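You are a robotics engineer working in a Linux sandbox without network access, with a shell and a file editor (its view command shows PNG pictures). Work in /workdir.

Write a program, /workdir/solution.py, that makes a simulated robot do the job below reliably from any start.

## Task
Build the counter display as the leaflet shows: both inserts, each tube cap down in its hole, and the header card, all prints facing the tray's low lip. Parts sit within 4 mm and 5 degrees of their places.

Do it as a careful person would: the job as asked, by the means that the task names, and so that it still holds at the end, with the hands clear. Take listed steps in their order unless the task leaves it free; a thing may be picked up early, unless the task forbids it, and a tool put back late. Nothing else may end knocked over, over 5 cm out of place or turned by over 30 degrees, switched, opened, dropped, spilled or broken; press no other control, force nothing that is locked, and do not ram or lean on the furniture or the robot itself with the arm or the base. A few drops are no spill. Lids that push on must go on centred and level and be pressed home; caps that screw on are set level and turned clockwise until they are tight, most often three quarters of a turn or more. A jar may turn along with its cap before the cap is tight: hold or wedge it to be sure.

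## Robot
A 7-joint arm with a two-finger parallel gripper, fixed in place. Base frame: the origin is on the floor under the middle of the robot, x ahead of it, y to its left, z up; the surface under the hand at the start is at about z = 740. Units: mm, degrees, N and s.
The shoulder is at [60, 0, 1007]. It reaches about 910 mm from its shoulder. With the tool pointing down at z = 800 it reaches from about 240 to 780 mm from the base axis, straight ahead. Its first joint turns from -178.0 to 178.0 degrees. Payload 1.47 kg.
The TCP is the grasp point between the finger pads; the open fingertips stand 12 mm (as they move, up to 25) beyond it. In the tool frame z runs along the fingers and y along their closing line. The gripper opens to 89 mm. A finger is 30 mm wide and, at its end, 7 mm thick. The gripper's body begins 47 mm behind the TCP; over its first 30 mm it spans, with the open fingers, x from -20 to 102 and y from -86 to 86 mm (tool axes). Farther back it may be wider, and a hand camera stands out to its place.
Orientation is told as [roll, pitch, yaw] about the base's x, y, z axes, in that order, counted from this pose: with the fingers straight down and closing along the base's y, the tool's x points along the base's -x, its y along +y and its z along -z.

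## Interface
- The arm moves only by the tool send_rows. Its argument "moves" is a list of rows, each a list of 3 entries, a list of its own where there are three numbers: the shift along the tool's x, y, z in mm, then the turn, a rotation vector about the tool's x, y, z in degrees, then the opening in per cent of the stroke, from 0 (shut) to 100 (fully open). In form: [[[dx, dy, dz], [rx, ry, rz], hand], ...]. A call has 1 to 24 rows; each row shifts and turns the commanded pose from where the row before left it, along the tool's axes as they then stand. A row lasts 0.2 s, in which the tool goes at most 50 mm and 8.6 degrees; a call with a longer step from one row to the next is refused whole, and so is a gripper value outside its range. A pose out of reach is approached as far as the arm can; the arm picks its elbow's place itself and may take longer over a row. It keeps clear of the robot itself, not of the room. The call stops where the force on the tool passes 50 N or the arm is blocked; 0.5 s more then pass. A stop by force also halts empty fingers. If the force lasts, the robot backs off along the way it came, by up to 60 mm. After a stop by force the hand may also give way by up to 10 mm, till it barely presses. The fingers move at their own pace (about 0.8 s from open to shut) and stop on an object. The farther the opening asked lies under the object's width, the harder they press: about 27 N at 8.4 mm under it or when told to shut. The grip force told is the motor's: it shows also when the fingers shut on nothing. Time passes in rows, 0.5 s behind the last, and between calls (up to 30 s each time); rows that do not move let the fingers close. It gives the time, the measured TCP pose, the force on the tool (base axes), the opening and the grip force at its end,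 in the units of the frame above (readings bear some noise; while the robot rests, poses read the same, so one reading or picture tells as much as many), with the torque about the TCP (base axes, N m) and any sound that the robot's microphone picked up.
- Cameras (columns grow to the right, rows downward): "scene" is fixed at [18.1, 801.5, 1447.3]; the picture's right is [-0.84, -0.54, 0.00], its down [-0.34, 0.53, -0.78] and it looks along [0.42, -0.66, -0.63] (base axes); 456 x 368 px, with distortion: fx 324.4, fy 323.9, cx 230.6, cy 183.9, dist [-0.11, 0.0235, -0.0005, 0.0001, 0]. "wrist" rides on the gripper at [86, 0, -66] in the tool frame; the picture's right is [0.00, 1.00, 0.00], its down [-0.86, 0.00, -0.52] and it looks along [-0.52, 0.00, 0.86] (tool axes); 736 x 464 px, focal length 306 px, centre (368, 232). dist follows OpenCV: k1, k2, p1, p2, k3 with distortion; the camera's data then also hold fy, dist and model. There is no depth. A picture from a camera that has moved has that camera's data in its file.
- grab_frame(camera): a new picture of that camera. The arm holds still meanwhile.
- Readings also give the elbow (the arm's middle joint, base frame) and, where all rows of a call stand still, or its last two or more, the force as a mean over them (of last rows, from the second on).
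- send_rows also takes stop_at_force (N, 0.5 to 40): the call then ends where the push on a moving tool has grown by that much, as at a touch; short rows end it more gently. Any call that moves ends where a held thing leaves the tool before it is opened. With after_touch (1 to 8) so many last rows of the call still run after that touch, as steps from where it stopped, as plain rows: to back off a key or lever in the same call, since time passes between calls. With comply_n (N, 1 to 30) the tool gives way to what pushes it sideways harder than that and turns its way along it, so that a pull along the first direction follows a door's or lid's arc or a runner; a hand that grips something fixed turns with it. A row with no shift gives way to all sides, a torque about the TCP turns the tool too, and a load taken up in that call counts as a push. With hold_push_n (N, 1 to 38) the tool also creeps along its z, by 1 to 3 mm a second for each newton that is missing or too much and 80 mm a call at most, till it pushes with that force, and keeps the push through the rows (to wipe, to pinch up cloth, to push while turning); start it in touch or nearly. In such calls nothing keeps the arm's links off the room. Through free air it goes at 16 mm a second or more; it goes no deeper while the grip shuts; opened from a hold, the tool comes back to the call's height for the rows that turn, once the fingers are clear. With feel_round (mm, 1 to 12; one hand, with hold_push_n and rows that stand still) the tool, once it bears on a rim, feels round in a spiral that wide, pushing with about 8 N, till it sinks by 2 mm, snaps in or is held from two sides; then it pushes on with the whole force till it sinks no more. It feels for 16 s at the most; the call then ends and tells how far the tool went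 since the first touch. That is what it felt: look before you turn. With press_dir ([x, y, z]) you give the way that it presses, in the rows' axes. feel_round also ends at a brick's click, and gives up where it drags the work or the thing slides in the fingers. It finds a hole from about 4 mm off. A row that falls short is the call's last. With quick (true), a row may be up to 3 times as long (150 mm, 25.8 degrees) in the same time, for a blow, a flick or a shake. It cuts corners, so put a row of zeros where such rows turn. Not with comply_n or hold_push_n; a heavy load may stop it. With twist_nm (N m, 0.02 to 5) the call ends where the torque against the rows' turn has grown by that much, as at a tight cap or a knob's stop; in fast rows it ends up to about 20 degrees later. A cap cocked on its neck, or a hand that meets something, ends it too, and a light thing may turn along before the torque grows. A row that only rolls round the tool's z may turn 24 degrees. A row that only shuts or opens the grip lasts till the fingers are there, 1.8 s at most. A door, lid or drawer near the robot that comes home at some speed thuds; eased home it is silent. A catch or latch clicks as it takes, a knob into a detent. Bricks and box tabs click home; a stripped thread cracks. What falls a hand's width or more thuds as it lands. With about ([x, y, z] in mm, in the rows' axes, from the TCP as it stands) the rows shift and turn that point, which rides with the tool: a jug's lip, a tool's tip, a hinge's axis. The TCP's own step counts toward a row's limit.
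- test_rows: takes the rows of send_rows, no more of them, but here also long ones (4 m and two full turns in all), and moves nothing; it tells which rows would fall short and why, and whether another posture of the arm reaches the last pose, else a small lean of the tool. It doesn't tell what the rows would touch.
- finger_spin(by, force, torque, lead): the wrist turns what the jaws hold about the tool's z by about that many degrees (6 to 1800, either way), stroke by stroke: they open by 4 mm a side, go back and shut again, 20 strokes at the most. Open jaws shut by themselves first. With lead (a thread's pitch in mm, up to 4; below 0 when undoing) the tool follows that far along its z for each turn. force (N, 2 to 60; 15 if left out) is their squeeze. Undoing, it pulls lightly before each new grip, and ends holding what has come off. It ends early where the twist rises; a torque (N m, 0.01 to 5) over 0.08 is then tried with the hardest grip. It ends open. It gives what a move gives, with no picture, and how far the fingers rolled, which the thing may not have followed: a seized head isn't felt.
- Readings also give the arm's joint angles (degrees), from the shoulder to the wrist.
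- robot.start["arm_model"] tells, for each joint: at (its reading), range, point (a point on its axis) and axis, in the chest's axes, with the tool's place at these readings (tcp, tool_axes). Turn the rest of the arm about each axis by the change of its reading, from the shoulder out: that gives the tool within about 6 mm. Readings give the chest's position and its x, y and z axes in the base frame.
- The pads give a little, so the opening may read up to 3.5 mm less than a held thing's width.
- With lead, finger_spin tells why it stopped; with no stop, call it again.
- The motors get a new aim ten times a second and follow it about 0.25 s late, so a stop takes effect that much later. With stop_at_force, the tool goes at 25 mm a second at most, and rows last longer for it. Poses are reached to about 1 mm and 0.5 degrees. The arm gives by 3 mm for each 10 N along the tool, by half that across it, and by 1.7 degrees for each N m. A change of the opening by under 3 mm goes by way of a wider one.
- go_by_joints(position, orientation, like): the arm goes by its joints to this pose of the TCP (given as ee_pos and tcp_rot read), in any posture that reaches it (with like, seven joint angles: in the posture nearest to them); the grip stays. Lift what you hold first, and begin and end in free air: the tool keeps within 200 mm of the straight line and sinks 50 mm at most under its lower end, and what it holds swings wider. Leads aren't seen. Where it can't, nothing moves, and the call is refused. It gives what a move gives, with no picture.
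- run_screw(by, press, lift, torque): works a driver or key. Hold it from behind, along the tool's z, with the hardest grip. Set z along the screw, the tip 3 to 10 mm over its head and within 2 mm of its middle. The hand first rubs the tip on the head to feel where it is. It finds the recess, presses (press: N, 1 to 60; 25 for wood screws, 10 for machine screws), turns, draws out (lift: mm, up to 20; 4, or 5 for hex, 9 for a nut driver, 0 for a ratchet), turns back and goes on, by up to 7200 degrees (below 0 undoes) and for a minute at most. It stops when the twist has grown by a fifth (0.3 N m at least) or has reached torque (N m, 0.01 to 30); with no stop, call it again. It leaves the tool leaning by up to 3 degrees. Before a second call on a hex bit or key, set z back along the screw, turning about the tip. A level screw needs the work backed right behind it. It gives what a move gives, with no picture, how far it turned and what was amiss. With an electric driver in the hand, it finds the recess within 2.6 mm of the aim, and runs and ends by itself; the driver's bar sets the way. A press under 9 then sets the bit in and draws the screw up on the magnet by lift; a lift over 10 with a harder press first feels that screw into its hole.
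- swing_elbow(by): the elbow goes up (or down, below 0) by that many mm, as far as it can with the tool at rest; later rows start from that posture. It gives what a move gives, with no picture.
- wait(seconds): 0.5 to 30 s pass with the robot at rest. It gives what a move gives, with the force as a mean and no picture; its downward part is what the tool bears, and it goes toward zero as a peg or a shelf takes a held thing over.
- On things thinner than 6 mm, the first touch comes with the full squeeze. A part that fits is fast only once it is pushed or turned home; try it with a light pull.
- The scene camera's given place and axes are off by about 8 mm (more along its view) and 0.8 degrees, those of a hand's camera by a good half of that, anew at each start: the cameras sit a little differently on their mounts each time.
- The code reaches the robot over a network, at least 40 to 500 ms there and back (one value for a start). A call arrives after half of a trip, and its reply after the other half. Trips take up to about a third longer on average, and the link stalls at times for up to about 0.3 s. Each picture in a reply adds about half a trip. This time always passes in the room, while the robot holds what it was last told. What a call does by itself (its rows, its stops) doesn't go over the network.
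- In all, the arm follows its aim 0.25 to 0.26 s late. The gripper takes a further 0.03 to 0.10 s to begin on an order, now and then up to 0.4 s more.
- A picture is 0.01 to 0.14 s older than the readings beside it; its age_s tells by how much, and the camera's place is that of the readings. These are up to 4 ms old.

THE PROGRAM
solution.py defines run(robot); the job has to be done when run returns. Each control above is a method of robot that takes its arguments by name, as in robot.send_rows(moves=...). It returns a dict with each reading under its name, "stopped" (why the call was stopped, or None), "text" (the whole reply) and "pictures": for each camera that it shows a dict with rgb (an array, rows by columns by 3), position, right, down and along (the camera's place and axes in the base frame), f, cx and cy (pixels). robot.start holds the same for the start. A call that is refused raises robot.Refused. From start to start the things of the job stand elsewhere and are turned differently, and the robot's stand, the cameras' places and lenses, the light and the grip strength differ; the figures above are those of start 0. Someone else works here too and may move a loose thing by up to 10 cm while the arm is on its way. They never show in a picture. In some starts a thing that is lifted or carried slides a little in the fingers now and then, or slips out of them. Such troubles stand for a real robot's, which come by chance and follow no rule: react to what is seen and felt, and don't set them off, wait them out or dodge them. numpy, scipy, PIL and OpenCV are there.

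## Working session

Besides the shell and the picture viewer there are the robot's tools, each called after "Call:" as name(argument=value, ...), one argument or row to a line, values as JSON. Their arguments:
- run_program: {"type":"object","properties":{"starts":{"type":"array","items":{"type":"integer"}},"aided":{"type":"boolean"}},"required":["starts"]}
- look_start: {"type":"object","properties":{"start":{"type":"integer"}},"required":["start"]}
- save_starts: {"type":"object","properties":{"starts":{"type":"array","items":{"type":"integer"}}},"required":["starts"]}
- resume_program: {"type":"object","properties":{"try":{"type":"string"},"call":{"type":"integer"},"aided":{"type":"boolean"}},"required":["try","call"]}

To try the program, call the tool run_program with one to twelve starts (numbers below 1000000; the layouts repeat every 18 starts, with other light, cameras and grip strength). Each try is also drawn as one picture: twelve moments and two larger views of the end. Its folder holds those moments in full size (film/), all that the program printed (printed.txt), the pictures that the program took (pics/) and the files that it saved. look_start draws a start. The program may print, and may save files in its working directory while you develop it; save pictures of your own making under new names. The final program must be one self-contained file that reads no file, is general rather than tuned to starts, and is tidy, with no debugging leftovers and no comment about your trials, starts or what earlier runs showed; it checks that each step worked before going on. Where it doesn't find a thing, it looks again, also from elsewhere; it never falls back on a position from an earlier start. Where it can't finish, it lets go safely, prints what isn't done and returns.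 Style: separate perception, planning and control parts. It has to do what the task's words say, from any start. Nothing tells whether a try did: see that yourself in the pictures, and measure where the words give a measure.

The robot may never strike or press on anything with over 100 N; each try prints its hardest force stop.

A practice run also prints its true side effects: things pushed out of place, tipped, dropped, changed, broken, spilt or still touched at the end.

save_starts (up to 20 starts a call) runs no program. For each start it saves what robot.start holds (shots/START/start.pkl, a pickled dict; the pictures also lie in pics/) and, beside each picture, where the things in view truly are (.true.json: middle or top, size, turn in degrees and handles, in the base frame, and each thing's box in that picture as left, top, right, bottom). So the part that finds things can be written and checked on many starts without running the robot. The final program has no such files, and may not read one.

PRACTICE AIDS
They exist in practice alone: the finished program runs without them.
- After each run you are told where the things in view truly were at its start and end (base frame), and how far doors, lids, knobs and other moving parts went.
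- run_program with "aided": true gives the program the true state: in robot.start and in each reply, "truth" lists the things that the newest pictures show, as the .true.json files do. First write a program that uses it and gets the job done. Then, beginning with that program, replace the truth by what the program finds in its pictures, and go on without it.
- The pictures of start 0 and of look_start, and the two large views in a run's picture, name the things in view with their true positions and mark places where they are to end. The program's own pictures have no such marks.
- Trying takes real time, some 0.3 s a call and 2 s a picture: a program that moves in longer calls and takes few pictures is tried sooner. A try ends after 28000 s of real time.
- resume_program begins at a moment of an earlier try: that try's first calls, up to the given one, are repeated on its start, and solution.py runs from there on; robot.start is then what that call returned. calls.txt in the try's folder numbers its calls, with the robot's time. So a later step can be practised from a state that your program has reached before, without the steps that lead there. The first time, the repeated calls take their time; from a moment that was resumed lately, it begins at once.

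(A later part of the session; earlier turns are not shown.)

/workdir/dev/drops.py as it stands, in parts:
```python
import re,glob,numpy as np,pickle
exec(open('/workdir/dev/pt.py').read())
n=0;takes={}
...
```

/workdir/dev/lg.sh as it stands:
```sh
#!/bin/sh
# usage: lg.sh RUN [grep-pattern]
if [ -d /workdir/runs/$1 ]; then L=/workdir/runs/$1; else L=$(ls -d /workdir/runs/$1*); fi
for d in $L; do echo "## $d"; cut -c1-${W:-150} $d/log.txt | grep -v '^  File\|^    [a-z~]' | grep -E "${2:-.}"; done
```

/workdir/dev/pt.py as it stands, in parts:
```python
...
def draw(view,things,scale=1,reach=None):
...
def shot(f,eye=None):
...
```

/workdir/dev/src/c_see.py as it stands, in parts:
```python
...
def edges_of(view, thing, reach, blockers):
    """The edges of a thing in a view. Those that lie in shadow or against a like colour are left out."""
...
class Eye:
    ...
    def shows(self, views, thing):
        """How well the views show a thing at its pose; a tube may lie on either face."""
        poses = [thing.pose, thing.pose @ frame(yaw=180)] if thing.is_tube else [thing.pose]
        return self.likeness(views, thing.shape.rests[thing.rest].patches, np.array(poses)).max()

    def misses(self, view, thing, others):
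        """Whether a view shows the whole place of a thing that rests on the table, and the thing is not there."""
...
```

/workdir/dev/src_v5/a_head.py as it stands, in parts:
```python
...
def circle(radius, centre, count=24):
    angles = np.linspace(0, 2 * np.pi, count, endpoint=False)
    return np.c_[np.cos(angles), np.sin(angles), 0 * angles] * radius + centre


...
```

Call:
run_program(
  starts=[66,67,68,69,70,71,72,73,74,75,76,77],
  aided=true,
)

```text
start 66: the program ran to its end; ended at 915 s after 543 calls; force stops 0; side effects: none; picture: runs/035_start66/film.png
truly, at the start (base frame, mm): display tray middle [603.0, 43.0, 759.0], turned -163.0 degrees; tall display insert middle [668.0, 349.0, 767.0], turned -90.0 degrees; low display insert middle [573.0, 337.0, 756.0], turned -86.0 degrees; header card middle [733.0, -268.0, 848.0], turned -77.0 degrees; body cream travel tube middle [429.0, 410.0, 748.0], turned -95.0 degrees; body cream travel tube middle [476.0, -183.0, 748.0], turned -73.0 degrees; foot balm travel tube middle [429.0, 291.0, 748.0], turned -88.0 degrees; foot balm travel tube middle [566.0, -398.0, 748.0], turned -102.0 degrees; foot balm travel tube middle [444.0, -82.0, 748.0], turned -89.0 degrees; hand cream travel tube middle [459.0, 350.0, 748.0], turned -92.0 degrees; hand cream travel tube middle [576.0, -313.0, 748.0], turned -112.0 degrees; hand cream travel tube middle [519.0, 183.0, 748.0], turned -91.0 degrees
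truly, at the end (base frame, mm): display tray middle [603.0, 42.0, 759.0], turned -163.0 degrees; tall display insert middle [612.0, 18.0, 771.0], turned -163.0 degrees; low display insert middle [595.0, 71.0, 760.0], turned -163.0 degrees; header card middle [621.0, -15.0, 844.0], turned -163.0 degrees; body cream travel tube middle [679.0, 39.0, 830.0], turned -163.0 degrees; body cream travel tube middle [635.0, 25.0, 830.0], turned -163.0 degrees; foot balm travel tube middle [589.0, 11.0, 830.0], turned -163.0 degrees; foot balm travel tube middle [663.0, 92.0, 808.0], turned -162.0 degrees; foot balm travel tube middle [545.0, -4.0, 830.0], turned -163.0 degrees; hand cream travel tube middle [573.0, 64.0, 808.0], turned -163.0 degrees; hand cream travel tube middle [619.0, 79.0, 808.0], turned -163.0 degrees; hand cream travel tube middle [528.0, 50.0, 808.0], turned -162.0 degrees; display leaflet middle [849.0, 133.0, 873.0], turned -88.0 degrees; slotted block middle [744.0, -266.0, 757.0], turned -77.0 degrees
[] troubles 0 finds 0 misfits 0
calls 543 pics 64 sim 915 real 533 cpu 45  END card [1.2, 0.0, 1.0] rest [2.7, 1.0, 0.0]

start 67: the program ran to its end; ended at 1464 s after 1042 calls; force stops 0; side effects: none; picture: runs/035_start67/film.png
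truly, at the start (base frame, mm): display tray middle [624.0, 129.0, 759.0], turned 3.0 degrees; tall display insert middle [742.0, 459.0, 767.0], turned -89.0 degrees; low display insert middle [635.0, 450.0, 756.0], turned -94.0 degrees; header card middle [697.0, -146.0, 848.0], turned -129.0 degrees; body cream travel tube middle [514.0, 525.0, 748.0], turned -88.0 degrees; body cream travel tube middle [517.0, -86.0, 748.0], turned -102.0 degrees; foot balm travel tube middle [526.0, 372.0, 748.0], turned -91.0 degrees; foot balm travel tube middle [510.0, -282.0, 748.0], turned -66.0 degrees; foot balm travel tube middle [573.0, 17.0, 748.0], turned -83.0 degrees; hand cream travel tube middle [511.0, 450.0, 748.0], turned -83.0 degrees; hand cream travel tube middle [519.0, -180.0, 748.0], turned -96.0 degrees; hand cream travel tube middle [573.0, 242.0, 748.0], turned -80.0 degrees; slotted block middle [699.0, -147.0, 757.0], turned -129.0 degrees
truly, at the end (base frame, mm): display tray middle [703.0, 143.0, 759.0], turned 4.0 degrees; tall display insert middle [685.0, -27.0, 767.0], turned -151.0 degrees; low display insert middle [635.0, 450.0, 756.0], turned -94.0 degrees; header card middle [697.0, -146.0, 848.0], turned -129.0 degrees; body cream travel tube middle [514.0, 525.0, 748.0], turned -88.0 degrees; body cream travel tube middle [517.0, -86.0, 748.0], turned -102.0 degrees; foot balm travel tube middle [526.0, 372.0, 748.0], turned -91.0 degrees; foot balm travel tube middle [510.0, -282.0, 748.0], turned -66.0 degrees; foot balm travel tube middle [573.0, 17.0, 748.0], turned -83.0 degrees; hand cream travel tube middle [511.0, 450.0, 748.0], turned -83.0 degrees; hand cream travel tube middle [519.0, -180.0, 748.0], turned -96.0 degrees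; hand cream travel tube middle [573.0, 242.0, 748.0], turned -80.0 degrees; slotted block middle [699.0, -147.0, 757.0], turned -129.0 degrees
['Stopped: could not place the tall insert. Not done: tall insert, low insert, cream tube, cream tube, pink tube, pink tube, pink tube, green tube, green tube, green tube, card.'] troubles 13 finds 0 misfits 64
calls 1042 pics 111 sim 1463 real 907 cpu 56  END card [347.6, 133.0, 2.0] rest [345.4, 106.0, 98.0]

start 68: the program ran to its end; ended at 963 s after 627 calls; force stops 0; side effects: none; picture: runs/035_start68/film.png
truly, at the start (base frame, mm): display tray middle [599.0, 227.0, 759.0], turned 177.0 degrees; tall display insert middle [662.0, 442.0, 767.0], turned -102.0 degrees; low display insert middle [544.0, 454.0, 756.0], turned -94.0 degrees; header card middle [633.0, -45.0, 848.0], turned -91.0 degrees; body cream travel tube middle [491.0, 629.0, 748.0], turned -103.0 degrees; body cream travel tube middle [439.0, -46.0, 748.0], turned -91.0 degrees; foot balm travel tube middle [432.0, 424.0, 748.0], turned -93.0 degrees; foot balm travel tube middle [499.0, -254.0, 748.0], turned -111.0 degrees; foot balm travel tube middle [479.0, 83.0, 748.0], turned -50.0 degrees; hand cream travel tube middle [387.0, 504.0, 748.0], turned -106.0 degrees; hand cream travel tube middle [466.0, -148.0, 748.0], turned -120.0 degrees; hand cream travel tube middle [395.0, 225.0, 748.0], turned -97.0 degrees
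truly, at the end (base frame, mm): display tray middle [600.0, 226.0, 759.0], turned 177.0 degrees; tall display insert middle [598.0, 201.0, 771.0], turned -3.0 degrees; low display insert middle [602.0, 256.0, 760.0], turned 177.0 degrees; header card middle [597.0, 165.0, 844.0], turned 177.0 degrees; body cream travel tube middle [668.0, 197.0, 830.0], turned 177.0 degrees; body cream travel tube middle [622.0, 199.0, 830.0], turned 177.0 degrees; foot balm travel tube middle [575.0, 202.0, 830.0], turned 177.0 degrees; foot balm travel tube middle [673.0, 252.0, 808.0], turned 177.0 degrees; foot balm travel tube middle [528.0, 204.0, 830.0], turned 177.0 degrees; hand cream travel tube middle [578.0, 256.0, 808.0], turned 177.0 degrees; hand cream travel tube middle [625.0, 254.0, 808.0], turned 177.0 degrees; hand cream travel tube middle [531.0, 259.0, 808.0], turned 177.0 degrees; display leaflet middle [860.0, 319.0, 873.0], turned -100.0 degrees; slotted block middle [636.0, -45.0, 757.0], turned -91.0 degrees
[] troubles 0 finds 0 misfits 1
calls 627 pics 67 sim 963 real 581 cpu 55  END card [2.4, 0.0, 2.0] rest [2.4, 0.0, 0.0]

start 69: the program ran to its end; ended at 890 s after 590 calls; force stops 0; side effects: none; picture: runs/035_start69/film.png
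truly, at the start (base frame, mm): display tray middle [560.0, 5.0, 759.0], turned -5.0 degrees; tall display insert middle [742.0, 263.0, 767.0], turned 81.0 degrees; low display insert middle [605.0, 349.0, 756.0], turned -83.0 degrees; header card middle [737.0, -214.0, 848.0], turned -91.0 degrees; body cream travel tube middle [456.0, 365.0, 748.0], turned -84.0 degrees; body cream travel tube middle [468.0, -233.0, 748.0], turned -102.0 degrees; foot balm travel tube middle [441.0, 229.0, 748.0], turned -98.0 degrees; foot balm travel tube middle [585.0, -397.0, 748.0], turned -100.0 degrees; foot balm travel tube middle [585.0, -107.0, 748.0], turned -87.0 degrees; hand cream travel tube middle [446.0, 296.0, 748.0], turned -97.0 degrees; hand cream travel tube middle [446.0, -334.0, 748.0], turned -134.0 degrees; hand cream travel tube middle [585.0, 170.0, 748.0], turned -61.0 degrees
truly, at the end (base frame, mm): display tray middle [562.0, 6.0, 759.0], turned -5.0 degrees; tall display insert middle [564.0, 31.0, 771.0], turned -5.0 degrees; low display insert middle [558.0, -24.0, 760.0], turned 175.0 degrees; header card middle [566.0, 64.0, 844.0], turned -5.0 degrees; body cream travel tube middle [539.0, 34.0, 830.0], turned -5.0 degrees; body cream travel tube middle [495.0, 38.0, 830.0], turned -5.0 degrees; foot balm travel tube middle [634.0, 25.0, 830.0], turned -5.0 degrees; foot balm travel tube middle [487.0, -18.0, 808.0], turned -5.0 degrees; foot balm travel tube middle [587.0, 29.0, 830.0], turned -5.0 degrees; hand cream travel tube middle [628.0, -31.0, 808.0], turned -5.0 degrees; hand cream travel tube middle [582.0, -27.0, 808.0], turned -6.0 degrees; hand cream travel tube middle [535.0, -23.0, 808.0], turned -5.0 degrees; display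 leaflet middle [927.0, 194.0, 873.0], turned -99.0 degrees
[] troubles 1 finds 1 misfits 0
calls 590 pics 69 sim 890 real 544 cpu 50  END card [1.2, 0.0, 0.0] rest [2.3, 1.0, 0.0]

start 70: the program ran to its end; ended at 842 s after 571 calls; force stops 0; side effects: none; picture: runs/035_start70/film.png
truly, at the start (base frame, mm): display tray middle [678.0, -25.0, 759.0], turned 3.0 degrees; tall display insert middle [671.0, 323.0, 767.0], turned -98.0 degrees; low display insert middle [573.0, 309.0, 756.0], turned -82.0 degrees; header card middle [684.0, -211.0, 848.0], turned -73.0 degrees; body cream travel tube middle [440.0, 426.0, 748.0], turned -66.0 degrees; body cream travel tube middle [432.0, -179.0, 748.0], turned -83.0 degrees; foot balm travel tube middle [431.0, 282.0, 748.0], turned -86.0 degrees; foot balm travel tube middle [547.0, -367.0, 748.0], turned -60.0 degrees; foot balm travel tube middle [473.0, -45.0, 748.0], turned -46.0 degrees; hand cream travel tube middle [459.0, 350.0, 748.0], turned -92.0 degrees; hand cream travel tube middle [562.0, -163.0, 748.0], turned -117.0 degrees; hand cream travel tube middle [563.0, 91.0, 748.0], turned -74.0 degrees
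truly, at the end (base frame, mm): display tray middle [678.0, -24.0, 759.0], turned 3.0 degrees; tall display insert middle [678.0, 2.0, 771.0], turned -177.0 degrees; low display insert middle [681.0, -55.0, 760.0], turned -177.0 degrees; header card middle [675.0, 37.0, 844.0], turned 3.0 degrees; body cream travel tube middle [655.0, 0.0, 830.0], turned 3.0 degrees; body cream travel tube middle [608.0, -3.0, 830.0], turned 3.0 degrees; foot balm travel tube middle [748.0, 6.0, 830.0], turned 3.0 degrees; foot balm travel tube middle [611.0, -59.0, 808.0], turned 3.0 degrees; foot balm travel tube middle [701.0, 3.0, 830.0], turned 3.0 degrees; hand cream travel tube middle [752.0, -50.0, 808.0], turned 3.0 degrees; hand cream travel tube middle [656.0, -55.0, 808.0], turned 3.0 degrees; hand cream travel tube middle [705.0, -53.0, 808.0], turned 3.0 degrees; display leaflet middle [901.0, 223.0, 873.0], turned -88.0 degrees; slotted block middle [687.0, -210.0, 757.0], turned -73.0 degrees
[] troubles 0 finds 0 misfits 0
calls 571 pics 65 sim 842 real 534 cpu 56  END card [2.4, 0.0, 2.0] rest [2.5, 0.0, 0.0]

start 71: the program ran to its end; ended at 829 s after 585 calls; force stops 0; side effects: none; picture: runs/035_start71/film.png
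truly, at the start (base frame, mm): display tray middle [532.0, 38.0, 759.0], turned -10.0 degrees; tall display insert middle [703.0, 347.0, 767.0], turned -111.0 degrees; low display insert middle [749.0, 72.0, 756.0], turned 103.0 degrees; header card middle [722.0, -269.0, 848.0], turned -55.0 degrees; body cream travel tube middle [437.0, 436.0, 748.0], turned -83.0 degrees; body cream travel tube middle [456.0, -178.0, 748.0], turned -95.0 degrees; foot balm travel tube middle [553.0, 284.0, 748.0], turned -87.0 degrees; foot balm travel tube middle [438.0, -346.0, 748.0], turned -101.0 degrees; foot balm travel tube middle [429.0, -104.0, 748.0], turned -86.0 degrees; hand cream travel tube middle [432.0, 318.0, 748.0], turned -80.0 degrees; hand cream travel tube middle [571.0, -288.0, 748.0], turned -113.0 degrees; hand cream travel tube middle [572.0, 208.0, 748.0], turned -87.0 degrees; slotted block middle [724.0, -267.0, 757.0], turned -55.0 degrees
truly, at the end (base frame, mm): display tray middle [533.0, 39.0, 759.0], turned -9.0 degrees; tall display insert middle [539.0, 64.0, 771.0], turned -9.0 degrees; low display insert middle [529.0, 9.0, 760.0], turned 171.0 degrees; header card middle [542.0, 95.0, 844.0], turned -9.0 degrees; body cream travel tube middle [515.0, 68.0, 830.0], turned -9.0 degrees; body cream travel tube middle [470.0, 76.0, 830.0], turned -9.0 degrees; foot balm travel tube middle [608.0, 52.0, 830.0], turned -9.0 degrees; foot balm travel tube middle [459.0, 21.0, 808.0], turned -9.0 degrees; foot balm travel tube middle [563.0, 60.0, 830.0], turned -9.0 degrees; hand cream travel tube middle [599.0, -2.0, 808.0], turned -10.0 degrees; hand cream travel tube middle [552.0, 5.0, 808.0], turned -10.0 degrees; hand cream travel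 tube middle [507.0, 13.0, 808.0], turned -9.0 degrees
[] troubles 1 finds 1 misfits 0
calls 585 pics 71 sim 829 real 505 cpu 45  END card [2.0, 0.0, 1.0] rest [2.8, 1.0, 0.0]

start 72: the program ran to its end; ended at 823 s after 545 calls; force stops 0; side effects: none; picture: runs/035_start72/film.png
truly, at the start (base frame, mm): display tray middle [526.0, 145.0, 759.0], turned 89.0 degrees; tall display insert middle [532.0, 418.0, 767.0], turned 97.0 degrees; low display insert middle [425.0, 373.0, 756.0], turned -92.0 degrees; header card middle [622.0, -160.0, 848.0], turned -130.0 degrees; body cream travel tube middle [368.0, 531.0, 748.0], turned -82.0 degrees; body cream travel tube middle [312.0, -141.0, 748.0], turned -85.0 degrees; foot balm travel tube middle [309.0, 340.0, 748.0], turned -90.0 degrees; foot balm travel tube middle [406.0, -322.0, 748.0], turned -64.0 degrees; foot balm travel tube middle [370.0, -8.0, 748.0], turned -85.0 degrees; hand cream travel tube middle [321.0, 442.0, 748.0], turned -92.0 degrees; hand cream travel tube middle [323.0, -220.0, 748.0], turned -78.0 degrees; hand cream travel tube middle [288.0, 200.0, 748.0], turned -103.0 degrees; display leaflet middle [749.0, 293.0, 873.0], turned -81.0 degrees
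truly, at the end (base frame, mm): display tray middle [527.0, 145.0, 759.0], turned 89.0 degrees; tall display insert middle [501.0, 145.0, 771.0], turned 89.0 degrees; low display insert middle [558.0, 144.0, 760.0], turned -91.0 degrees; header card middle [466.0, 147.0, 844.0], turned 89.0 degrees; body cream travel tube middle [500.0, 121.0, 830.0], turned 89.0 degrees; body cream travel tube middle [499.0, 75.0, 830.0], turned 89.0 degrees; foot balm travel tube middle [502.0, 215.0, 830.0], turned 89.0 degrees; foot balm travel tube middle [556.0, 74.0, 808.0], turned 89.0 degrees; foot balm travel tube middle [502.0, 169.0, 830.0], turned 89.0 degrees; hand cream travel tube middle [558.0, 169.0, 808.0], turned 89.0 degrees; hand cream travel tube middle [559.0, 214.0, 808.0], turned 89.0 degrees; hand cream travel tube middle [556.0, 121.0, 808.0], turned 89.0 degrees; display leaflet middle [749.0, 293.0, 873.0], turned -81.0 degrees
[] troubles 0 finds 0 misfits 0
calls 545 pics 63 sim 823 real 518 cpu 47  END card [2.5, 0.0, 1.0] rest [1.8, 0.0, 0.0]

start 73: the program ran to its end; ended at 840 s after 566 calls; force stops 0; side effects: none; picture: runs/035_start73/film.png
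truly, at the start (base frame, mm): display tray middle [490.0, 58.0, 759.0], turned -180.0 degrees; tall display insert middle [679.0, 194.0, 767.0], turned -177.0 degrees; low display insert middle [650.0, 477.0, 756.0], turned -45.0 degrees; header card middle [776.0, -182.0, 848.0], turned -109.0 degrees; body cream travel tube middle [445.0, 466.0, 748.0], turned -97.0 degrees; body cream travel tube middle [534.0, -137.0, 748.0], turned -81.0 degrees; foot balm travel tube middle [463.0, 342.0, 748.0], turned -87.0 degrees; foot balm travel tube middle [563.0, -285.0, 748.0], turned -90.0 degrees; foot balm travel tube middle [521.0, -57.0, 748.0], turned -85.0 degrees; hand cream travel tube middle [587.0, 295.0, 748.0], turned -128.0 degrees; hand cream travel tube middle [443.0, -231.0, 748.0], turned -119.0 degrees; hand cream travel tube middle [456.0, 261.0, 748.0], turned -63.0 degrees
truly, at the end (base frame, mm): display tray middle [490.0, 57.0, 759.0], turned -180.0 degrees; tall display insert middle [491.0, 32.0, 771.0], turned 180.0 degrees; low display insert middle [491.0, 90.0, 760.0], turned 1.0 degrees; header card middle [489.0, 2.0, 844.0], turned -180.0 degrees; body cream travel tube middle [561.0, 32.0, 830.0], turned 180.0 degrees; body cream travel tube middle [513.0, 31.0, 830.0], turned 180.0 degrees; foot balm travel tube middle [468.0, 32.0, 830.0], turned 180.0 degrees; foot balm travel tube middle [563.0, 90.0, 808.0], turned -179.0 degrees; foot balm travel tube middle [420.0, 32.0, 830.0], turned -180.0 degrees; hand cream travel tube middle [467.0, 90.0, 808.0], turned -180.0 degrees; hand cream travel tube middle [515.0, 90.0, 808.0], turned -179.0 degrees; hand cream travel tube middle [422.0, 89.0, 808.0], turned -179.0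 degrees
[] troubles 0 finds 0 misfits 0
calls 566 pics 67 sim 840 real 528 cpu 48  END card [3.8, 0.0, 2.0] rest [3.1, 1.0, 0.0]

start 74: the program ran to its end; ended at 1149 s after 785 calls; force stops 0; side effects: none; picture: runs/035_start74/film.png
truly, at the start (base frame, mm): display tray middle [635.0, 79.0, 759.0], turned 100.0 degrees; tall display insert middle [730.0, 349.0, 767.0], turned 101.0 degrees; low display insert middle [606.0, 310.0, 756.0], turned -74.0 degrees; header card middle [594.0, -248.0, 848.0], turned -99.0 degrees; body cream travel tube middle [543.0, 479.0, 748.0], turned -89.0 degrees; body cream travel tube middle [434.0, -193.0, 748.0], turned -97.0 degrees; foot balm travel tube middle [437.0, 269.0, 748.0], turned -92.0 degrees; foot balm travel tube middle [440.0, -358.0, 748.0], turned -120.0 degrees; foot balm travel tube middle [441.0, -76.0, 748.0], turned -103.0 degrees; hand cream travel tube middle [464.0, 331.0, 748.0], turned -91.0 degrees; hand cream travel tube middle [482.0, -265.0, 748.0], turned -97.0 degrees; hand cream travel tube middle [458.0, 150.0, 748.0], turned -60.0 degrees
truly, at the end (base frame, mm): display tray middle [635.0, 79.0, 759.0], turned 100.0 degrees; tall display insert middle [610.0, 74.0, 771.0], turned -80.0 degrees; low display insert middle [665.0, 83.0, 760.0], turned -79.0 degrees; header card middle [575.0, 69.0, 844.0], turned 100.0 degrees; body cream travel tube middle [622.0, 4.0, 830.0], turned 100.0 degrees; body cream travel tube middle [614.0, 50.0, 830.0], turned 100.0 degrees; foot balm travel tube middle [606.0, 97.0, 830.0], turned 100.0 degrees; foot balm travel tube middle [678.0, 14.0, 808.0], turned 101.0 degrees; foot balm travel tube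 middle [597.0, 144.0, 830.0], turned 100.0 degrees; hand cream travel tube middle [661.0, 106.0, 808.0], turned 100.0 degrees; hand cream travel tube middle [670.0, 60.0, 808.0], turned 101.0 degrees; hand cream travel tube middle [653.0, 153.0, 808.0], turned 100.0 degrees; display leaflet middle [916.0, 179.0, 873.0], turned -96.0 degrees
[] troubles 4 finds 4 misfits 0
calls 785 pics 98 sim 1150 real 675 cpu 76  END card [2.2, 0.0, 2.0] rest [1.7, 1.0, 0.0]

start 75: the program ran to its end; ended at 876 s after 580 calls; force stops 0; side effects: none; picture: runs/035_start75/film.png
truly, at the start (base frame, mm): display tray middle [622.0, 218.0, 759.0], turned -79.0 degrees; tall display insert middle [711.0, 469.0, 767.0], turned -69.0 degrees; low display insert middle [572.0, 551.0, 756.0], turned 73.0 degrees; header card middle [753.0, -16.0, 848.0], turned -101.0 degrees; body cream travel tube middle [446.0, 608.0, 748.0], turned -98.0 degrees; body cream travel tube middle [496.0, -30.0, 748.0], turned -84.0 degrees; foot balm travel tube middle [430.0, 430.0, 748.0], turned -105.0 degrees; foot balm travel tube middle [472.0, -212.0, 748.0], turned -100.0 degrees; foot balm travel tube middle [500.0, 49.0, 748.0], turned -103.0 degrees; hand cream travel tube middle [429.0, 507.0, 748.0], turned -76.0 degrees; hand cream travel tube middle [443.0, -111.0, 748.0], turned -72.0 degrees; hand cream travel tube middle [434.0, 312.0, 748.0], turned -61.0 degrees
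truly, at the end (base frame, mm): display tray middle [624.0, 218.0, 759.0], turned -78.0 degrees; tall display insert middle [649.0, 224.0, 771.0], turned 102.0 degrees; low display insert middle [594.0, 213.0, 760.0], turned -78.0 degrees; header card middle [678.0, 230.0, 844.0], turned -78.0 degrees; body cream travel tube middle [635.0, 293.0, 830.0], turned -78.0 degrees; body cream travel tube middle [645.0, 248.0, 830.0], turned -78.0 degrees; foot balm travel tube middle [655.0, 201.0, 830.0], turned -78.0 degrees; foot balm travel tube middle [579.0, 283.0, 808.0], turned -78.0 degrees; foot balm travel tube middle [664.0, 155.0, 830.0], turned -78.0 degrees; hand cream travel tube middle [590.0, 236.0, 808.0], turned -78.0 degrees; hand cream travel tube middle [599.0, 191.0, 808.0], turned -78.0 degrees; hand cream travel tube middle [608.0, 144.0, 808.0], turned -78.0 degrees; display leaflet middle [937.0, 300.0, 873.0], turned -95.0 degrees; slotted block middle [756.0, -16.0, 757.0], turned -101.0 degrees
[] troubles 0 finds 0 misfits 0
calls 580 pics 67 sim 876 real 545 cpu 48  END card [3.4, 0.0, 2.0] rest [2.6, 0.0, 0.0]

start 76: the program ran to its end; ended at 901 s after 573 calls; force stops 0; side effects: none; picture: runs/035_start76/film.png
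truly, at the start (base frame, mm): display tray middle [552.0, 208.0, 759.0], turned 101.0 degrees; tall display insert middle [565.0, 435.0, 767.0], turned -92.0 degrees; low display insert middle [485.0, 445.0, 756.0], turned -91.0 degrees; header card middle [614.0, -45.0, 848.0], turned -85.0 degrees; body cream travel tube middle [353.0, 565.0, 748.0], turned -103.0 degrees; body cream travel tube middle [484.0, -3.0, 748.0], turned -77.0 degrees; foot balm travel tube middle [378.0, 375.0, 748.0], turned -94.0 degrees; foot balm travel tube middle [431.0, -253.0, 748.0], turned -79.0 degrees; foot balm travel tube middle [334.0, 58.0, 748.0], turned -100.0 degrees; hand cream travel tube middle [362.0, 470.0, 748.0], turned -94.0 degrees; hand cream travel tube middle [444.0, -94.0, 748.0], turned -115.0 degrees; hand cream travel tube middle [349.0, 228.0, 748.0], turned -74.0 degrees
truly, at the end (base frame, mm): display tray middle [551.0, 207.0, 759.0], turned 101.0 degrees; tall display insert middle [526.0, 203.0, 771.0], turned -79.0 degrees; low display insert middle [582.0, 213.0, 760.0], turned -79.0 degrees; header card middle [491.0, 195.0, 844.0], turned 101.0 degrees; body cream travel tube middle [530.0, 180.0, 830.0], turned 101.0 degrees; body cream travel tube middle [539.0, 134.0, 830.0], turned 101.0 degrees; foot balm travel tube middle [513.0, 272.0, 830.0], turned 101.0 degrees; foot balm travel tube middle [595.0, 144.0, 808.0], turned 101.0 degrees; foot balm travel tube middle [522.0, 226.0, 830.0], turned 101.0 degrees; hand cream travel tube middle [568.0, 282.0, 808.0], turned 101.0 degrees; hand cream travel tube middle [576.0, 236.0, 808.0], turned 101.0 degrees; hand cream travel tube middle [586.0, 191.0, 808.0], turned 101.0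 degrees; display leaflet middle [789.0, 350.0, 873.0], turned -84.0 degrees
[] troubles 0 finds 0 misfits 1
calls 573 pics 66 sim 901 real 570 cpu 54  END card [2.5, 0.0, 2.0] rest [1.2, 0.0, 0.0]

start 77: the program ran to its end; ended at 1175 s after 755 calls; force stops 0; side effects: none; picture: runs/035_start77/film.png
truly, at the start (base frame, mm): display tray middle [498.0, 141.0, 759.0], turned -28.0 degrees; tall display insert middle [578.0, 474.0, 767.0], turned -84.0 degrees; low display insert middle [476.0, 383.0, 756.0], turned -96.0 degrees; header card middle [494.0, -116.0, 848.0], turned -90.0 degrees; body cream travel tube middle [369.0, 535.0, 748.0], turned -96.0 degrees; body cream travel tube middle [366.0, -88.0, 748.0], turned -85.0 degrees; foot balm travel tube middle [363.0, 383.0, 748.0], turned -87.0 degrees; foot balm travel tube middle [427.0, -285.0, 748.0], turned -108.0 degrees; foot balm travel tube middle [361.0, -9.0, 748.0], turned -95.0 degrees; hand cream travel tube middle [345.0, 464.0, 748.0], turned -104.0 degrees; hand cream travel tube middle [352.0, -198.0, 748.0], turned -92.0 degrees; hand cream travel tube middle [338.0, 295.0, 748.0], turned -110.0 degrees
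truly, at the end (base frame, mm): display tray middle [500.0, 142.0, 759.0], turned -28.0 degrees; tall display insert middle [512.0, 165.0, 771.0], turned -28.0 degrees; low display insert middle [486.0, 114.0, 760.0], turned 153.0 degrees; header card middle [525.0, 192.0, 844.0], turned -27.0 degrees; body cream travel tube middle [492.0, 176.0, 830.0], turned -28.0 degrees; body cream travel tube middle [450.0, 198.0, 830.0], turned -28.0 degrees; foot balm travel tube middle [575.0, 133.0, 830.0], turned -28.0 degrees; foot balm travel tube middle [424.0, 146.0, 808.0], turned -28.0 degrees; foot balm travel tube middle [533.0, 153.0, 830.0], turned -27.0 degrees; hand cream travel tube middle [549.0, 81.0, 808.0], turned -28.0 degrees; hand cream travel tube middle [507.0, 102.0, 808.0], turned -27.0 degrees; hand cream travel tube middle [464.0, 124.0, 808.0], turned -28.0 degrees; display leaflet middle [773.0, 399.0, 873.0], turned -86.0 degrees
[] troubles 4 finds 5 misfits 0
calls 755 pics 94 sim 1175 real 689 cpu 95  END card [3.1, 1.0, 2.0] rest [2.0, 1.0, 0.0]
```

```bash
cd /workdir && W=200 dev/lg.sh 035_start67 | head -90
```

```text
## /workdir/runs/035_start67
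  22    34 calibrated [6.1, 6.74, 1.63, 0.18, -0.28, 0.28] table 740.0
  27    61    stop: stopped in row 7: the force on the [685.9, -0.9, 764.4] [0.3, 0.6, 0.4] [0.01, -0.01, -0.02] w 39.3
  45    92 calibrated [6.3, 7.85, 0.76, 0.27, -0.28, 0.29] table 740.6
  45    92 === FILL 0 tall insert [ 0.  25.3  4. ]
  45    92 take tall insert upright [741.4 458.1 767.6] -> upright [684.9 -26.2 767.6] top cost 112/7/141
  50   106   refit p011 tall insert True 0.57 moved [ 0.7 -0.   0.1] err [ 0.1 -0.9  0.6  0.3] tilt 0
  57   116   hold p012 True 0.65 [-0.5 -0.6 -0.3  0.2 -0.   0.2] err [-1.   0.6 -0.1  0.7] tilt 0 w 57.5
  57   116   took w 57.5
  61   125   hold p013 True 0.62 [-1.   0.4 -0.1  0.5 -0.1 -0.4] err [ 1.3  0.6  0.1 -0.2] tilt 0 w 57.5
  64   133    stop: stopped in row 7: the force on the [622.7, -64.3, 796.7] [-0.3, -0.6, 0.5] [0.01, 0.03, 0.0] w 56.7
  66   136 take tall insert upright [684.9 -26.2 767.6] -> built [622.7 154.6 771.6] top cost 8/0/7
  72   148   refit p014 tall insert True 0.87 moved [ 1.8 -0.7 -0.1] err [0.7 0.1 0.6 0. ] tilt 0
  79   157   hold p015 True 0.80 [-0.  -0.1 -1.4 -0.3  0.3  0.2] err [ 0.2  0.4 -0.7  0.1] tilt 0 w 55.1
  79   157   took w 55.1
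  83   164   hold p016 True 0.81 [-0.  -0.1  0.  -0.1 -0.  -0. ] err [ 0.7 -0.3 -0.7 -0.4] tilt 0 w 55.1
  83   164   display p016 True  moved [-0.1  2.3] [-79.9  -3.4   0.6   0.3]
  93   177   dips True [ 0.5 -0.2 -3.4] n 10 [0.0, 0.5, 1.3] [0.11, 0.01, -0.02]
  94   179    stop: stopped in row 2: the force on the [603.7, 152.5, 837.3] [-0.5, -0.6, 2.2] [0.02, 0.03, 0.04] w 55.1
  94   179   enter False at [ 0.1  4.2 32.5] [-0.5, -0.6, 2.2] [0.02, 0.03, 0.04]
  98   182   hold p017 True 0.77 [-0.  -0.2 -0.  -0.3 -0.  -0. ] err [ 0.1 -0.1 -0.6  0.3] tilt 0 w 55.1
  98   182   display p017 True  moved [-0.   0.3] [-80.9  -3.1   0.6   0.4]
 104   191   dips False [-0.5 -0.6 -3.1] n 6 [0.3, -0.1, 2.9] [0.08, -0.04, 0.01]
 104   191   enter False at [ 0.2  4.  32.8] [0.3, -0.1, 2.9] [0.08, -0.04, 0.01]
 108   195   hold p018 True 0.79 [ 0.  -0.1  0.  -0.1  0.  -0. ] err [ 0.3 -0.1 -0.7  0.3] tilt 0 w 55.1
 108   195   display p018 True  moved [ 0. -0.] [-80.9  -3.1   0.6   0.5]
 116   206   dips False [ 0.1 -0.2 -3. ] n 8 [-0.1, -0.2, 2.6] [0.09, 0.0, -0.02]
 116   206   enter False at [-0.3  4.4 33. ] [-0.1, -0.2, 2.6] [0.09, 0.0, -0.02]
 120   210   hold p019 True 0.80 [ 0.   0.1 -0.   0.1 -0.  -0. ] err [-0.2  0.5 -0.5  0.3] tilt 0 w 55.1
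 120   210   display p019 True  moved [-0.   0.3] [-80.9  -2.9   0.6   0.4]
 128   221   dips False [-0.4 -0.6 -3.1] n 8 [1.1, -0.2, 3.7] [0.01, -0.05, -0.02]
 128   221   enter False at [ 0.3  4.  32.9] [1.1, -0.2, 3.7] [0.01, -0.05, -0.02]
 132   225   hold p020 True 0.81 [-0.  0.  0.  0.  0. -0.] err [ 0.8 -0.3 -0.2  0.4] tilt 0 w 55.1
 132   225   display p020 True  moved [ 0.  -0.3] [-80.9  -4.1   0.6   0.5]
 140   236   dips False [-0.5  0.2 -3.2] n 8 [0.4, 0.4, 1.9] [0.07, 0.01, 0.01]
 140   236   enter False at [ 0.4  4.7 32.8] [0.4, 0.4, 1.9] [0.07, 0.01, 0.01]
 144   240   hold p021 True 0.82 [ 0. -0.  0. -0. -0. -0.] err [ 0.8 -0.4 -0.4  0.4] tilt 0 w 55.1
 144   240   display p021 True  moved [-0.   0.2] [-79.9  -4.    0.6  -0.5]
 152   251   dips True [-0.4 -0.5 -3.3] n 8 [0.2, -0.4, 2.0] [0.04, 0.02, 0.04]
 153   252    stop: stopped in row 2: the force on the [603.7, 151.9, 837.4] [-0.7, 0.6, 2.4] [0.06, 0.04, 0.01] w 55.1
 153   252   enter False at [ 0.1  4.5 32.6] [-0.7, 0.6, 2.4] [0.06, 0.04, 0.01]
 153   252   TROUBLE it does not go in
 159   263   hold p022 True 0.81 [ 0.1 -0.3 -0.1 -0.3 -0.1  0. ] err [-0.1  0.7  0.   0.2] tilt 1 w 55.1
 162   270    stop: stopped in row 8: the force on the [668.4, -36.3, 800.0] [0.2, -0.3, 1.4] [0.03, -0.03, -0.01] w 55.1
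 164   273 take tall insert upright [684.9 -26.2 767.6] -> built [623.  157.3 771.6] top cost 8/0/7
 169   278   refit p023 tall insert True 0.83 moved [-0.1  0.5 -0.4] err [ 0.8  0.3  0.6 -0.3] tilt 0
 176   288   hold p024 True 0.79 [ 0.5 -0.3 -1.4 -0.5 -0.1  0.3] err [ 0.6  0.5 -0.5 -0.2] tilt 0 w 55.2
 176   288   took w 55.2
 180   294   hold p025 True 0.81 [ 1.4  0.1 -2.9  0.  -1.8 -0.2] err [ 0.9  0.4 -0.3  0.3] tilt 2 w 55.2
 180   294   display p025 True  moved [-0.   0.2] [-80.9  -3.7   0.6   0.5]
 186   303   dips False [-0.6 -0.3 -3. ] n 6 [-0.1, -0.3, 2.8] [0.04, -0.04, -0.03]
 186   303   enter False at [ 1.8  4.  32.9] [-0.1, -0.3, 2.8] [0.04, -0.04, -0.03]
 190   306   hold p026 True 0.82 [ 0.   0.  -0.   0.1 -0.  -0. ] err [ 0.9 -0.1 -0.5  0.3] tilt 2 w 55.2
 190   306   display p026 True  moved [-0.   0.2] [-80.9  -3.5   0.6   0.5]
 196   315   dips False [-0.5  0.3 -3.3] n 6 [0.0, -0.1, 2.2] [0.09, -0.01, 0.01]
 196   315   enter False at [ 1.6  4.4 32.7] [0.0, -0.1, 2.2] [0.09, -0.01, 0.01]
 200   318   hold p027 True 0.80 [-0. -0. -0. -0.  0. -0.] err [ 0.8  0.1 -0.2  0.3] tilt 2 w 55.2
 200   318   display p027 True  moved [ 0. -0.] [-79.9  -3.6   0.6  -0.5]
 208   330   dips False [ 0.  -0.2 -3.2] n 8 [-0.3, -0.5, 1.6] [0.04, 0.02, 0.03]
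 208   330   enter False at [ 1.1  4.  32.8] [-0.3, -0.5, 1.6] [0.04, 0.02, 0.03]
 212   334   hold p028 True 0.80 [ 0.  -0.1  0.  -0.1 -0.  -0. ] err [ 0.8  0.3 -0.3  0.3] tilt 2 w 54.8
 212   334   display p028 True  moved [-0.   0.1] [-79.9  -3.5   0.6  -0.4]
 220   344   dips False [ 0.  -0.2 -3.1] n 8 [0.9, -0.4, 3.2] [0.07, -0.03, -0.04]
 220   344   enter False at [ 1.   4.2 32.8] [0.9, -0.4, 3.2] [0.07, -0.03, -0.04]
 224   348   hold p029 True 0.80 [-0.   0.1  0.   0.1  0.  -0. ] err [-0.   0.2 -0.3  0.4] tilt 2 w 54.8
 224   348   display p029 True  moved [ 0.  -0.1] [-79.9  -3.6   0.6  -0.3]
 232   359   dips False [-0.7 -0.5 -3.1] n 8 [-0.7, 0.5, 3.1] [0.07, 0.06, 0.03]
 232   359   enter False at [ 1.7  3.8 32.8] [-0.7, 0.5, 3.1] [0.07, 0.06, 0.03]
 236   363   hold p030 True 0.82 [-0.   0.1  0.   0.1  0.  -0. ] err [0.3 0.2 0.1 0.5] tilt 2 w 54.8
 236   363   display p030 True  moved [-0.   0.2] [-80.   -3.4   0.6  -0.4]
 242   371   dips False [-0.7  0.7 -3.1] n 6 [0.6, 0.7, 3.0] [0.06, -0.01, 0.01]
 242   371   enter False at [ 1.7  4.8 32.8] [0.6, 0.7, 3.0] [0.06, -0.01, 0.01]
 242   371   TROUBLE it does not go in
 248   382   hold p031 True 0.81 [ 0.2 -0.3 -0.1 -0.3 -0.2  0. ] err [ 0.4  0.2 -0.8 -0.4] tilt 1 w 54.8
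 251   389    stop: stopped in row 7: the force on the [668.2, -36.6, 802.1] [-0.4, 0.0, 0.0] [0.0, -0.02, -0.06] w 54.8
 253   392 take tall insert upright [684.9 -26.2 767.6] -> built [622.9 157.9 771.6] top cost 8/0/7
 258   397   refit p032 tall insert True 0.87 moved [ 0.5  0.2 -0.3] err [ 0.3 -0.   0.6  0.4] tilt 0
 265   407   hold p033 True 0.81 [ 0.2 -0.  -1.1 -0.4  0.1 -0.1] err [ 0.7  0.3 -0.8 -0.5] tilt 0 w 54.6
 265   407   took w 54.6
 269   413   hold p034 True 0.82 [-0.1  0.2  0.   0.3  0.1 -0.1] err [ 0.7 -0.2 -0.5 -0.3] tilt 0 w 54.6
 269   413   display p034 True  moved [-0.   0.1] [-80.   -4.3   0.6  -0.3]
 279   427   dips True [-0.6 -0.1 -3.3] n 10 [0.4, 0.0, 1.4] [0.07, 0.02, 0.03]
 280   428    stop: stopped in row 2: the force on the [603.4, 153.4, 837.1] [-0.1, -1.2, 2.6] [0.06, 0.01, -0.03] w 54.6
 280   428   enter False at [-0.1  3.9 32.7] [-0.1, -1.2, 2.6] [0.06, 0.01, -0.03]
 284   432   hold p035 True 0.83 [ 0.   0.  -0.   0.1 -0.   0. ] err [ 0.5 -0.  -0.3 -0.3] tilt 0 w 54.6
 284   432   display p035 True  moved [ 0.  -0.1] [-80.   -4.4   0.6  -0.3]
 290   440   dips False [-0.8 -0.3 -3.2] n 6 [-0.3, -0.2, 2.7] [0.07, -0.01, 0.0]
 290   440   enter False at [ 0.5  3.6 32.8] [-0.3, -0.2, 2.7] [0.07, -0.01, 0.0]
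 294   444   hold p036 True 0.81 [-0. -0. -0. -0. -0.  0.] err [ 0.9 -0.4 -0.5 -0.3] tilt 0 w 54.6
 294   444   display p036 True  moved [-0.   0.1] [-80.   -4.3   0.6  -0.2]
```

View /workdir/runs/035_start67/film.png

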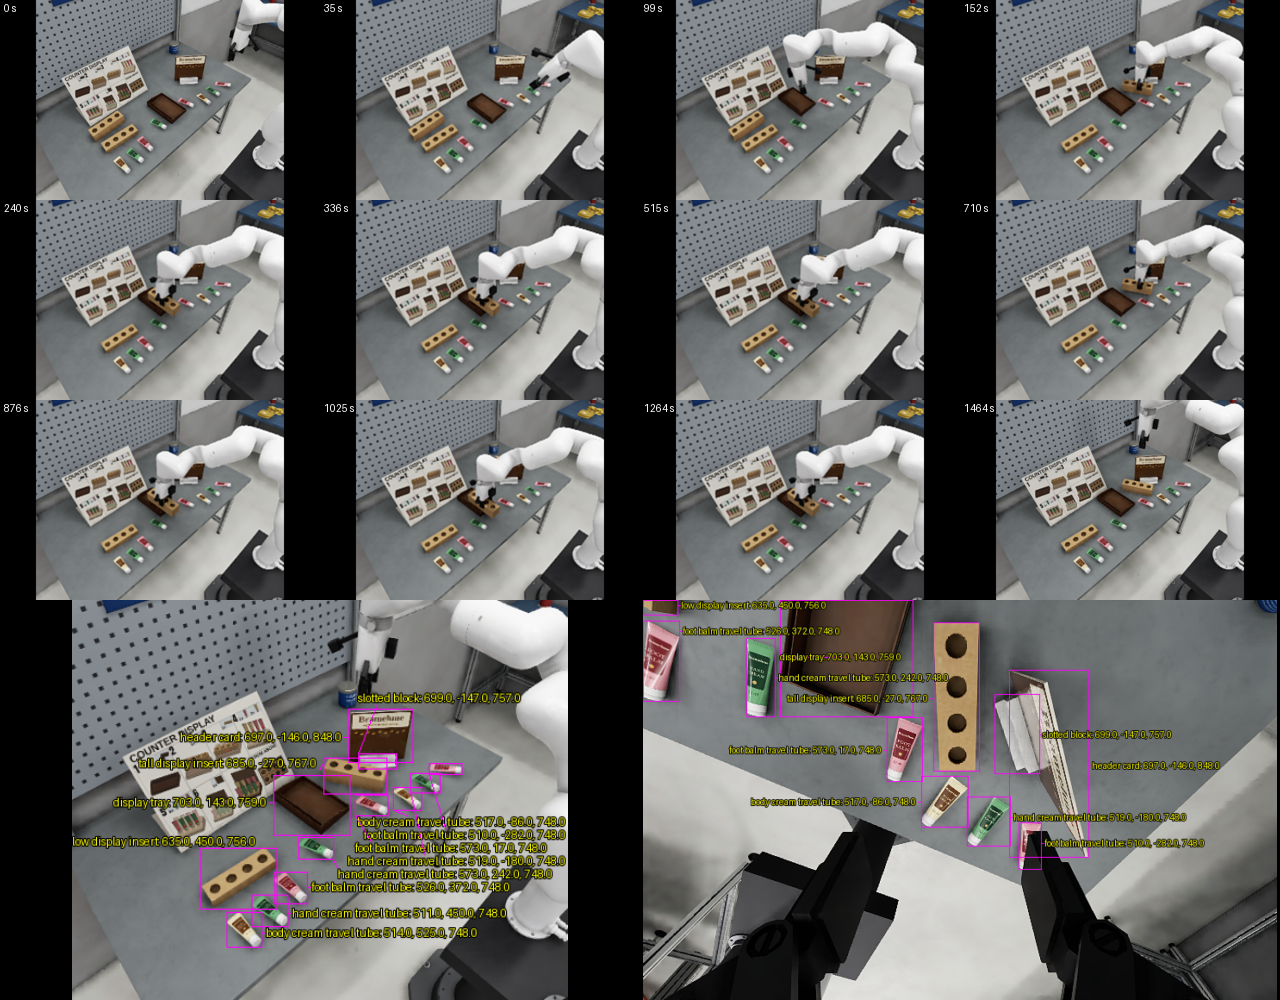

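```bash
cd /workdir && cat dev/pt.py && ls dev && grep -n "TROUBLE\|FIND\|MISSED" runs/035_start67/log.txt | head -20; for r in runs/03[2-5]_start*; do echo -n "$r: "; grep -h "FIND tray\|MISSED.*tray" $r/log.txt | head -3 | cut -c1-100 | tr '\n' ';'; echo; done
```

```text
import pickle,glob,sys,time
for f in ('a_head','b_parts','c_see','d_stock','e_plan'): exec(open(f'/workdir/dev/src/{f}.py').read())
_Eye=Eye
NOM=np.array([[0,-np.cos(np.radians(31)),-np.sin(np.radians(31)),86],[1,0,0,0],[0,-np.sin(np.radians(31)),np.cos(np.radians(31)),-66],[0,0,0,1.]])
def Eye():
    return _Eye(dict(position=NOM[:3,3],right=NOM[:3,0],down=NOM[:3,1],along=NOM[:3,2]),np.eye(4))
def toolof(d): r=d['rot']; return frame(d['ee'],r[2],r[1],r[0])@np.diag([-1.,1,-1,1])
np.set_printoptions(precision=2,suppress=True,linewidth=170)
NAMES={'display tray':'tray','tall display insert':'tall insert','low display insert':'low insert','header card':'card','body cream travel tube':'cream tube','foot balm travel tube':'pink tube','hand cream travel tube':'green tube','display leaflet':'leaflet','slotted block':'block'}
def load(files,eye):
    views=[];T={}
    for f in files:
        d=pickle.load(open(f,'rb')); views.append(View(d['pic'],toolof(d),eye)); views[-1].d=d
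        for t in d['truth'] or []: T[(t['name'],tuple(t['centre']))]=t
    return views,[dict(t,kind=NAMES.get(t['name'],t['name'])) for t in T.values()]
def err(th,T):
    m=th.middle
    if th.kind=='leaflet': m=placed(th.pose,np.array([[0,96.5,132.]]))[0]
    c=[t for t in T if t['kind']==th.kind]
    if not c: return np.r_[m[:2],0]
    t=min(c,key=lambda t:np.linalg.norm(t['centre']-m)); dy=wrapped(heading(th.pose)-t['yaw'])
    if 'insert' in th.kind: dy=(dy+90)%180-90
    return np.r_[(m-t['centre'])[:2],dy]
def draw(view,things,scale=1,reach=None):
    im=cv2.resize(np.clip(view.rgb,0,255).astype(np.uint8)[:,:,::-1],None,fx=scale,fy=scale,interpolation=cv2.INTER_CUBIC)
    m=cv2.resize((~view.open).astype(np.uint8),None,fx=scale,fy=scale,interpolation=cv2.INTER_NEAREST)>0
    im[m]=im[m]//2+np.uint8([60,0,0])
    for th in things:
        for line in [silhouette(view,th)]+[rim_line(view,th,r) for r in th.shape.rims]:
            for u in view.project(placed(th.pose,line[0])): cv2.circle(im,tuple(((u+.5)*scale).astype(int)),0 if scale<2 else 1,(0,0,255),-1)
        if reach:
            for e in edges_of(view,th,reach,[o for o in things if o is not th]):
                for u in e.pixels: cv2.circle(im,tuple(((u+.5)*scale).astype(int)),0 if scale<2 else 1,(0,255,0),-1)
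    return im
RUNS=sorted(glob.glob('/workdir/runs/009_*')+glob.glob('/workdir/runs/010_*'))
def topdown(W,title='',sc=0.55,extra=()):
    im=np.full((int(800*sc),int(1200*sc),3),235,np.uint8)
    f=lambda P:np.c_[(700-P[:,1])*sc,(950-P[:,0])*sc].astype(np.int32)
    col={'tray':(30,50,90),'card':(0,0,0),'block':(160,160,160),'leaflet':(255,200,200),'tin':(200,80,0),'tall insert':(60,140,190),'low insert':(110,190,230),'cream tube':(120,200,200),'pink tube':(160,110,240),'green tube':(80,160,60)}
    for t in sorted(W,key=lambda t:(t.kind!='leaflet',t.kind!='tray')):
        cv2.fillConvexPoly(im,cv2.convexHull(f(placed(t.pose,t.shape.corners))),col[t.kind])
        if t.is_tube: cv2.circle(im,tuple(f(placed(t.pose,np.array([[0,0,8.]])))[0]),3,(0,0,0),-1)
        if t.kind=='tray': cv2.polylines(im,[f(placed(t.pose,np.array([[-99,60,0],[99,60,0.]])))],0,(0,0,255),2)
    for r in (320,690): cv2.circle(im,tuple(f(np.array([[60,0.]]))[0]),int(r*sc),(200,200,200),1)
    for P in extra:
        for u in f(P): cv2.circle(im,tuple(u),1,(0,0,255),-1)
    cv2.putText(im,title,(4,16),0,0.55,(0,0,0),1); return im
def shot(f,eye=None):
    d=pickle.load(open(f,'rb')); p=d['pic']; p['rgb']=cv2.imdecode(p['png'],1)
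    if eye is None:
        eye=Eye(); eye.mount,eye.table,eye.grey=d['mount'],d['table'],d['grey']; eye.given=d.get('given',NOM)
    v=View(p,d['tool'],eye); v.d=d; v.things=[Thing(*t) for t in d['things']]
    for t in v.things:
        if t.rest=='held': t.pose=d['tool']@d['hold']
    v.truth=d['truth']; v.held=next((t for t in v.things if t.rest=='held'),None)
    v.get=lambda k:[t for t in v.things if t.kind==k][0]
    return v
arm2.py
base.py
cal005.pkl
col.py
col2.py
crop.py
crops.py
debug.py
drops.py
ed.py
fk0.py
geo.py
kin.py
leaf.py
leaf2.py
leaf3.py
lg.sh
meas.py
mk.sh
mont.py
pt.py
sheet.py
show.py
show2.py
slips.py
src
src_v0
src_v1
src_v2
src_v3
src_v4
src_v5
t.py
t1.py
t10.py
t11.py
t12.py
t13.py
t14.py
t15.py
t2.py
t3.py
t5.py
t6.py
t7.py
t8.py
t9.py
41: 153   252   TROUBLE it does not go in
72: 242   371   TROUBLE it does not go in
99: 317   472   TROUBLE the way of the tall insert has changed
128: 395   573   TROUBLE it does not go in
160: 485   694   TROUBLE it does not go in
169: 512   736   TROUBLE the way of the tall insert has changed
195: 579   823   TROUBLE it does not go in
227: 663   936   TROUBLE it does not go in
260: 750  1055   TROUBLE it does not go in
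262: 756  1066   TROUBLE the way of the tall insert has changed
295: 845  1184   TROUBLE it does not go in
330: 934  1304   TROUBLE it does not go in
364:1030  1432   TROUBLE it does not go in
runs/032_start36: 
runs/032_start42: 
runs/032_start43: 
runs/032_start51: 
runs/032_start52: 
runs/032_start53: 
runs/033_start36: 
runs/034_start54: 
runs/034_start55: 
runs/034_start56:  147   248 FIND tray [635.6  79.  759.4];
runs/034_start57: 
runs/034_start58: 
runs/034_start59: 
runs/034_start60: 
runs/034_start61: 
runs/034_start62: 
runs/034_start63: 
runs/034_start64: 
runs/034_start65: 
runs/035_start66: 
runs/035_start67: 
runs/035_start68: 
runs/035_start69: 
runs/035_start70: 
runs/035_start71: 
runs/035_start72: 
runs/035_start73: 
runs/035_start74: 
runs/035_start75: 
runs/035_start76: 
runs/035_start77: 
```

```bash
cd /workdir && cat > dev/t16.py <<'E'
exec(open('/workdir/dev/pt.py').read())
ims=[]
for k in (14,15,16):
    v=shot(f'/workdir/runs/035_start67/p{k:03d}.pkl')
    tr=v.get('tray'); print(k,tr.middle,[t['centre'] for t in v.truth if t['kind']=='tray'], v.eye.shows([v],tr), v.eye.misses(v,tr,[t for t in v.things if t is not tr]))
    im=draw(v,[tr],1)
    for e in edges_of(v,tr,4,[o for o in v.things if o is not tr]):
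        for u in e.pixels: cv2.circle(im,tuple(((u+.5)).astype(int)),1,(0,255,0),-1)
        print(len(e.pixels),e.sought)
    ims.append(im)
cv2.imwrite('/tmp/a.png',np.vstack(ims))
E
python3 dev/t16.py
```

```text
14 [624.18 129.34 759.58] [[704.0, 135.0, 759.0]] 0.6747889877904905 False
34 151
15 [624.18 129.34 759.58] [[704.0, 135.0, 759.0]] 0.6747889877904905 False
31 138
16 [624.18 129.34 759.58] [[704.0, 135.0, 759.0]] 0.2647983979578133 False
43 90
```

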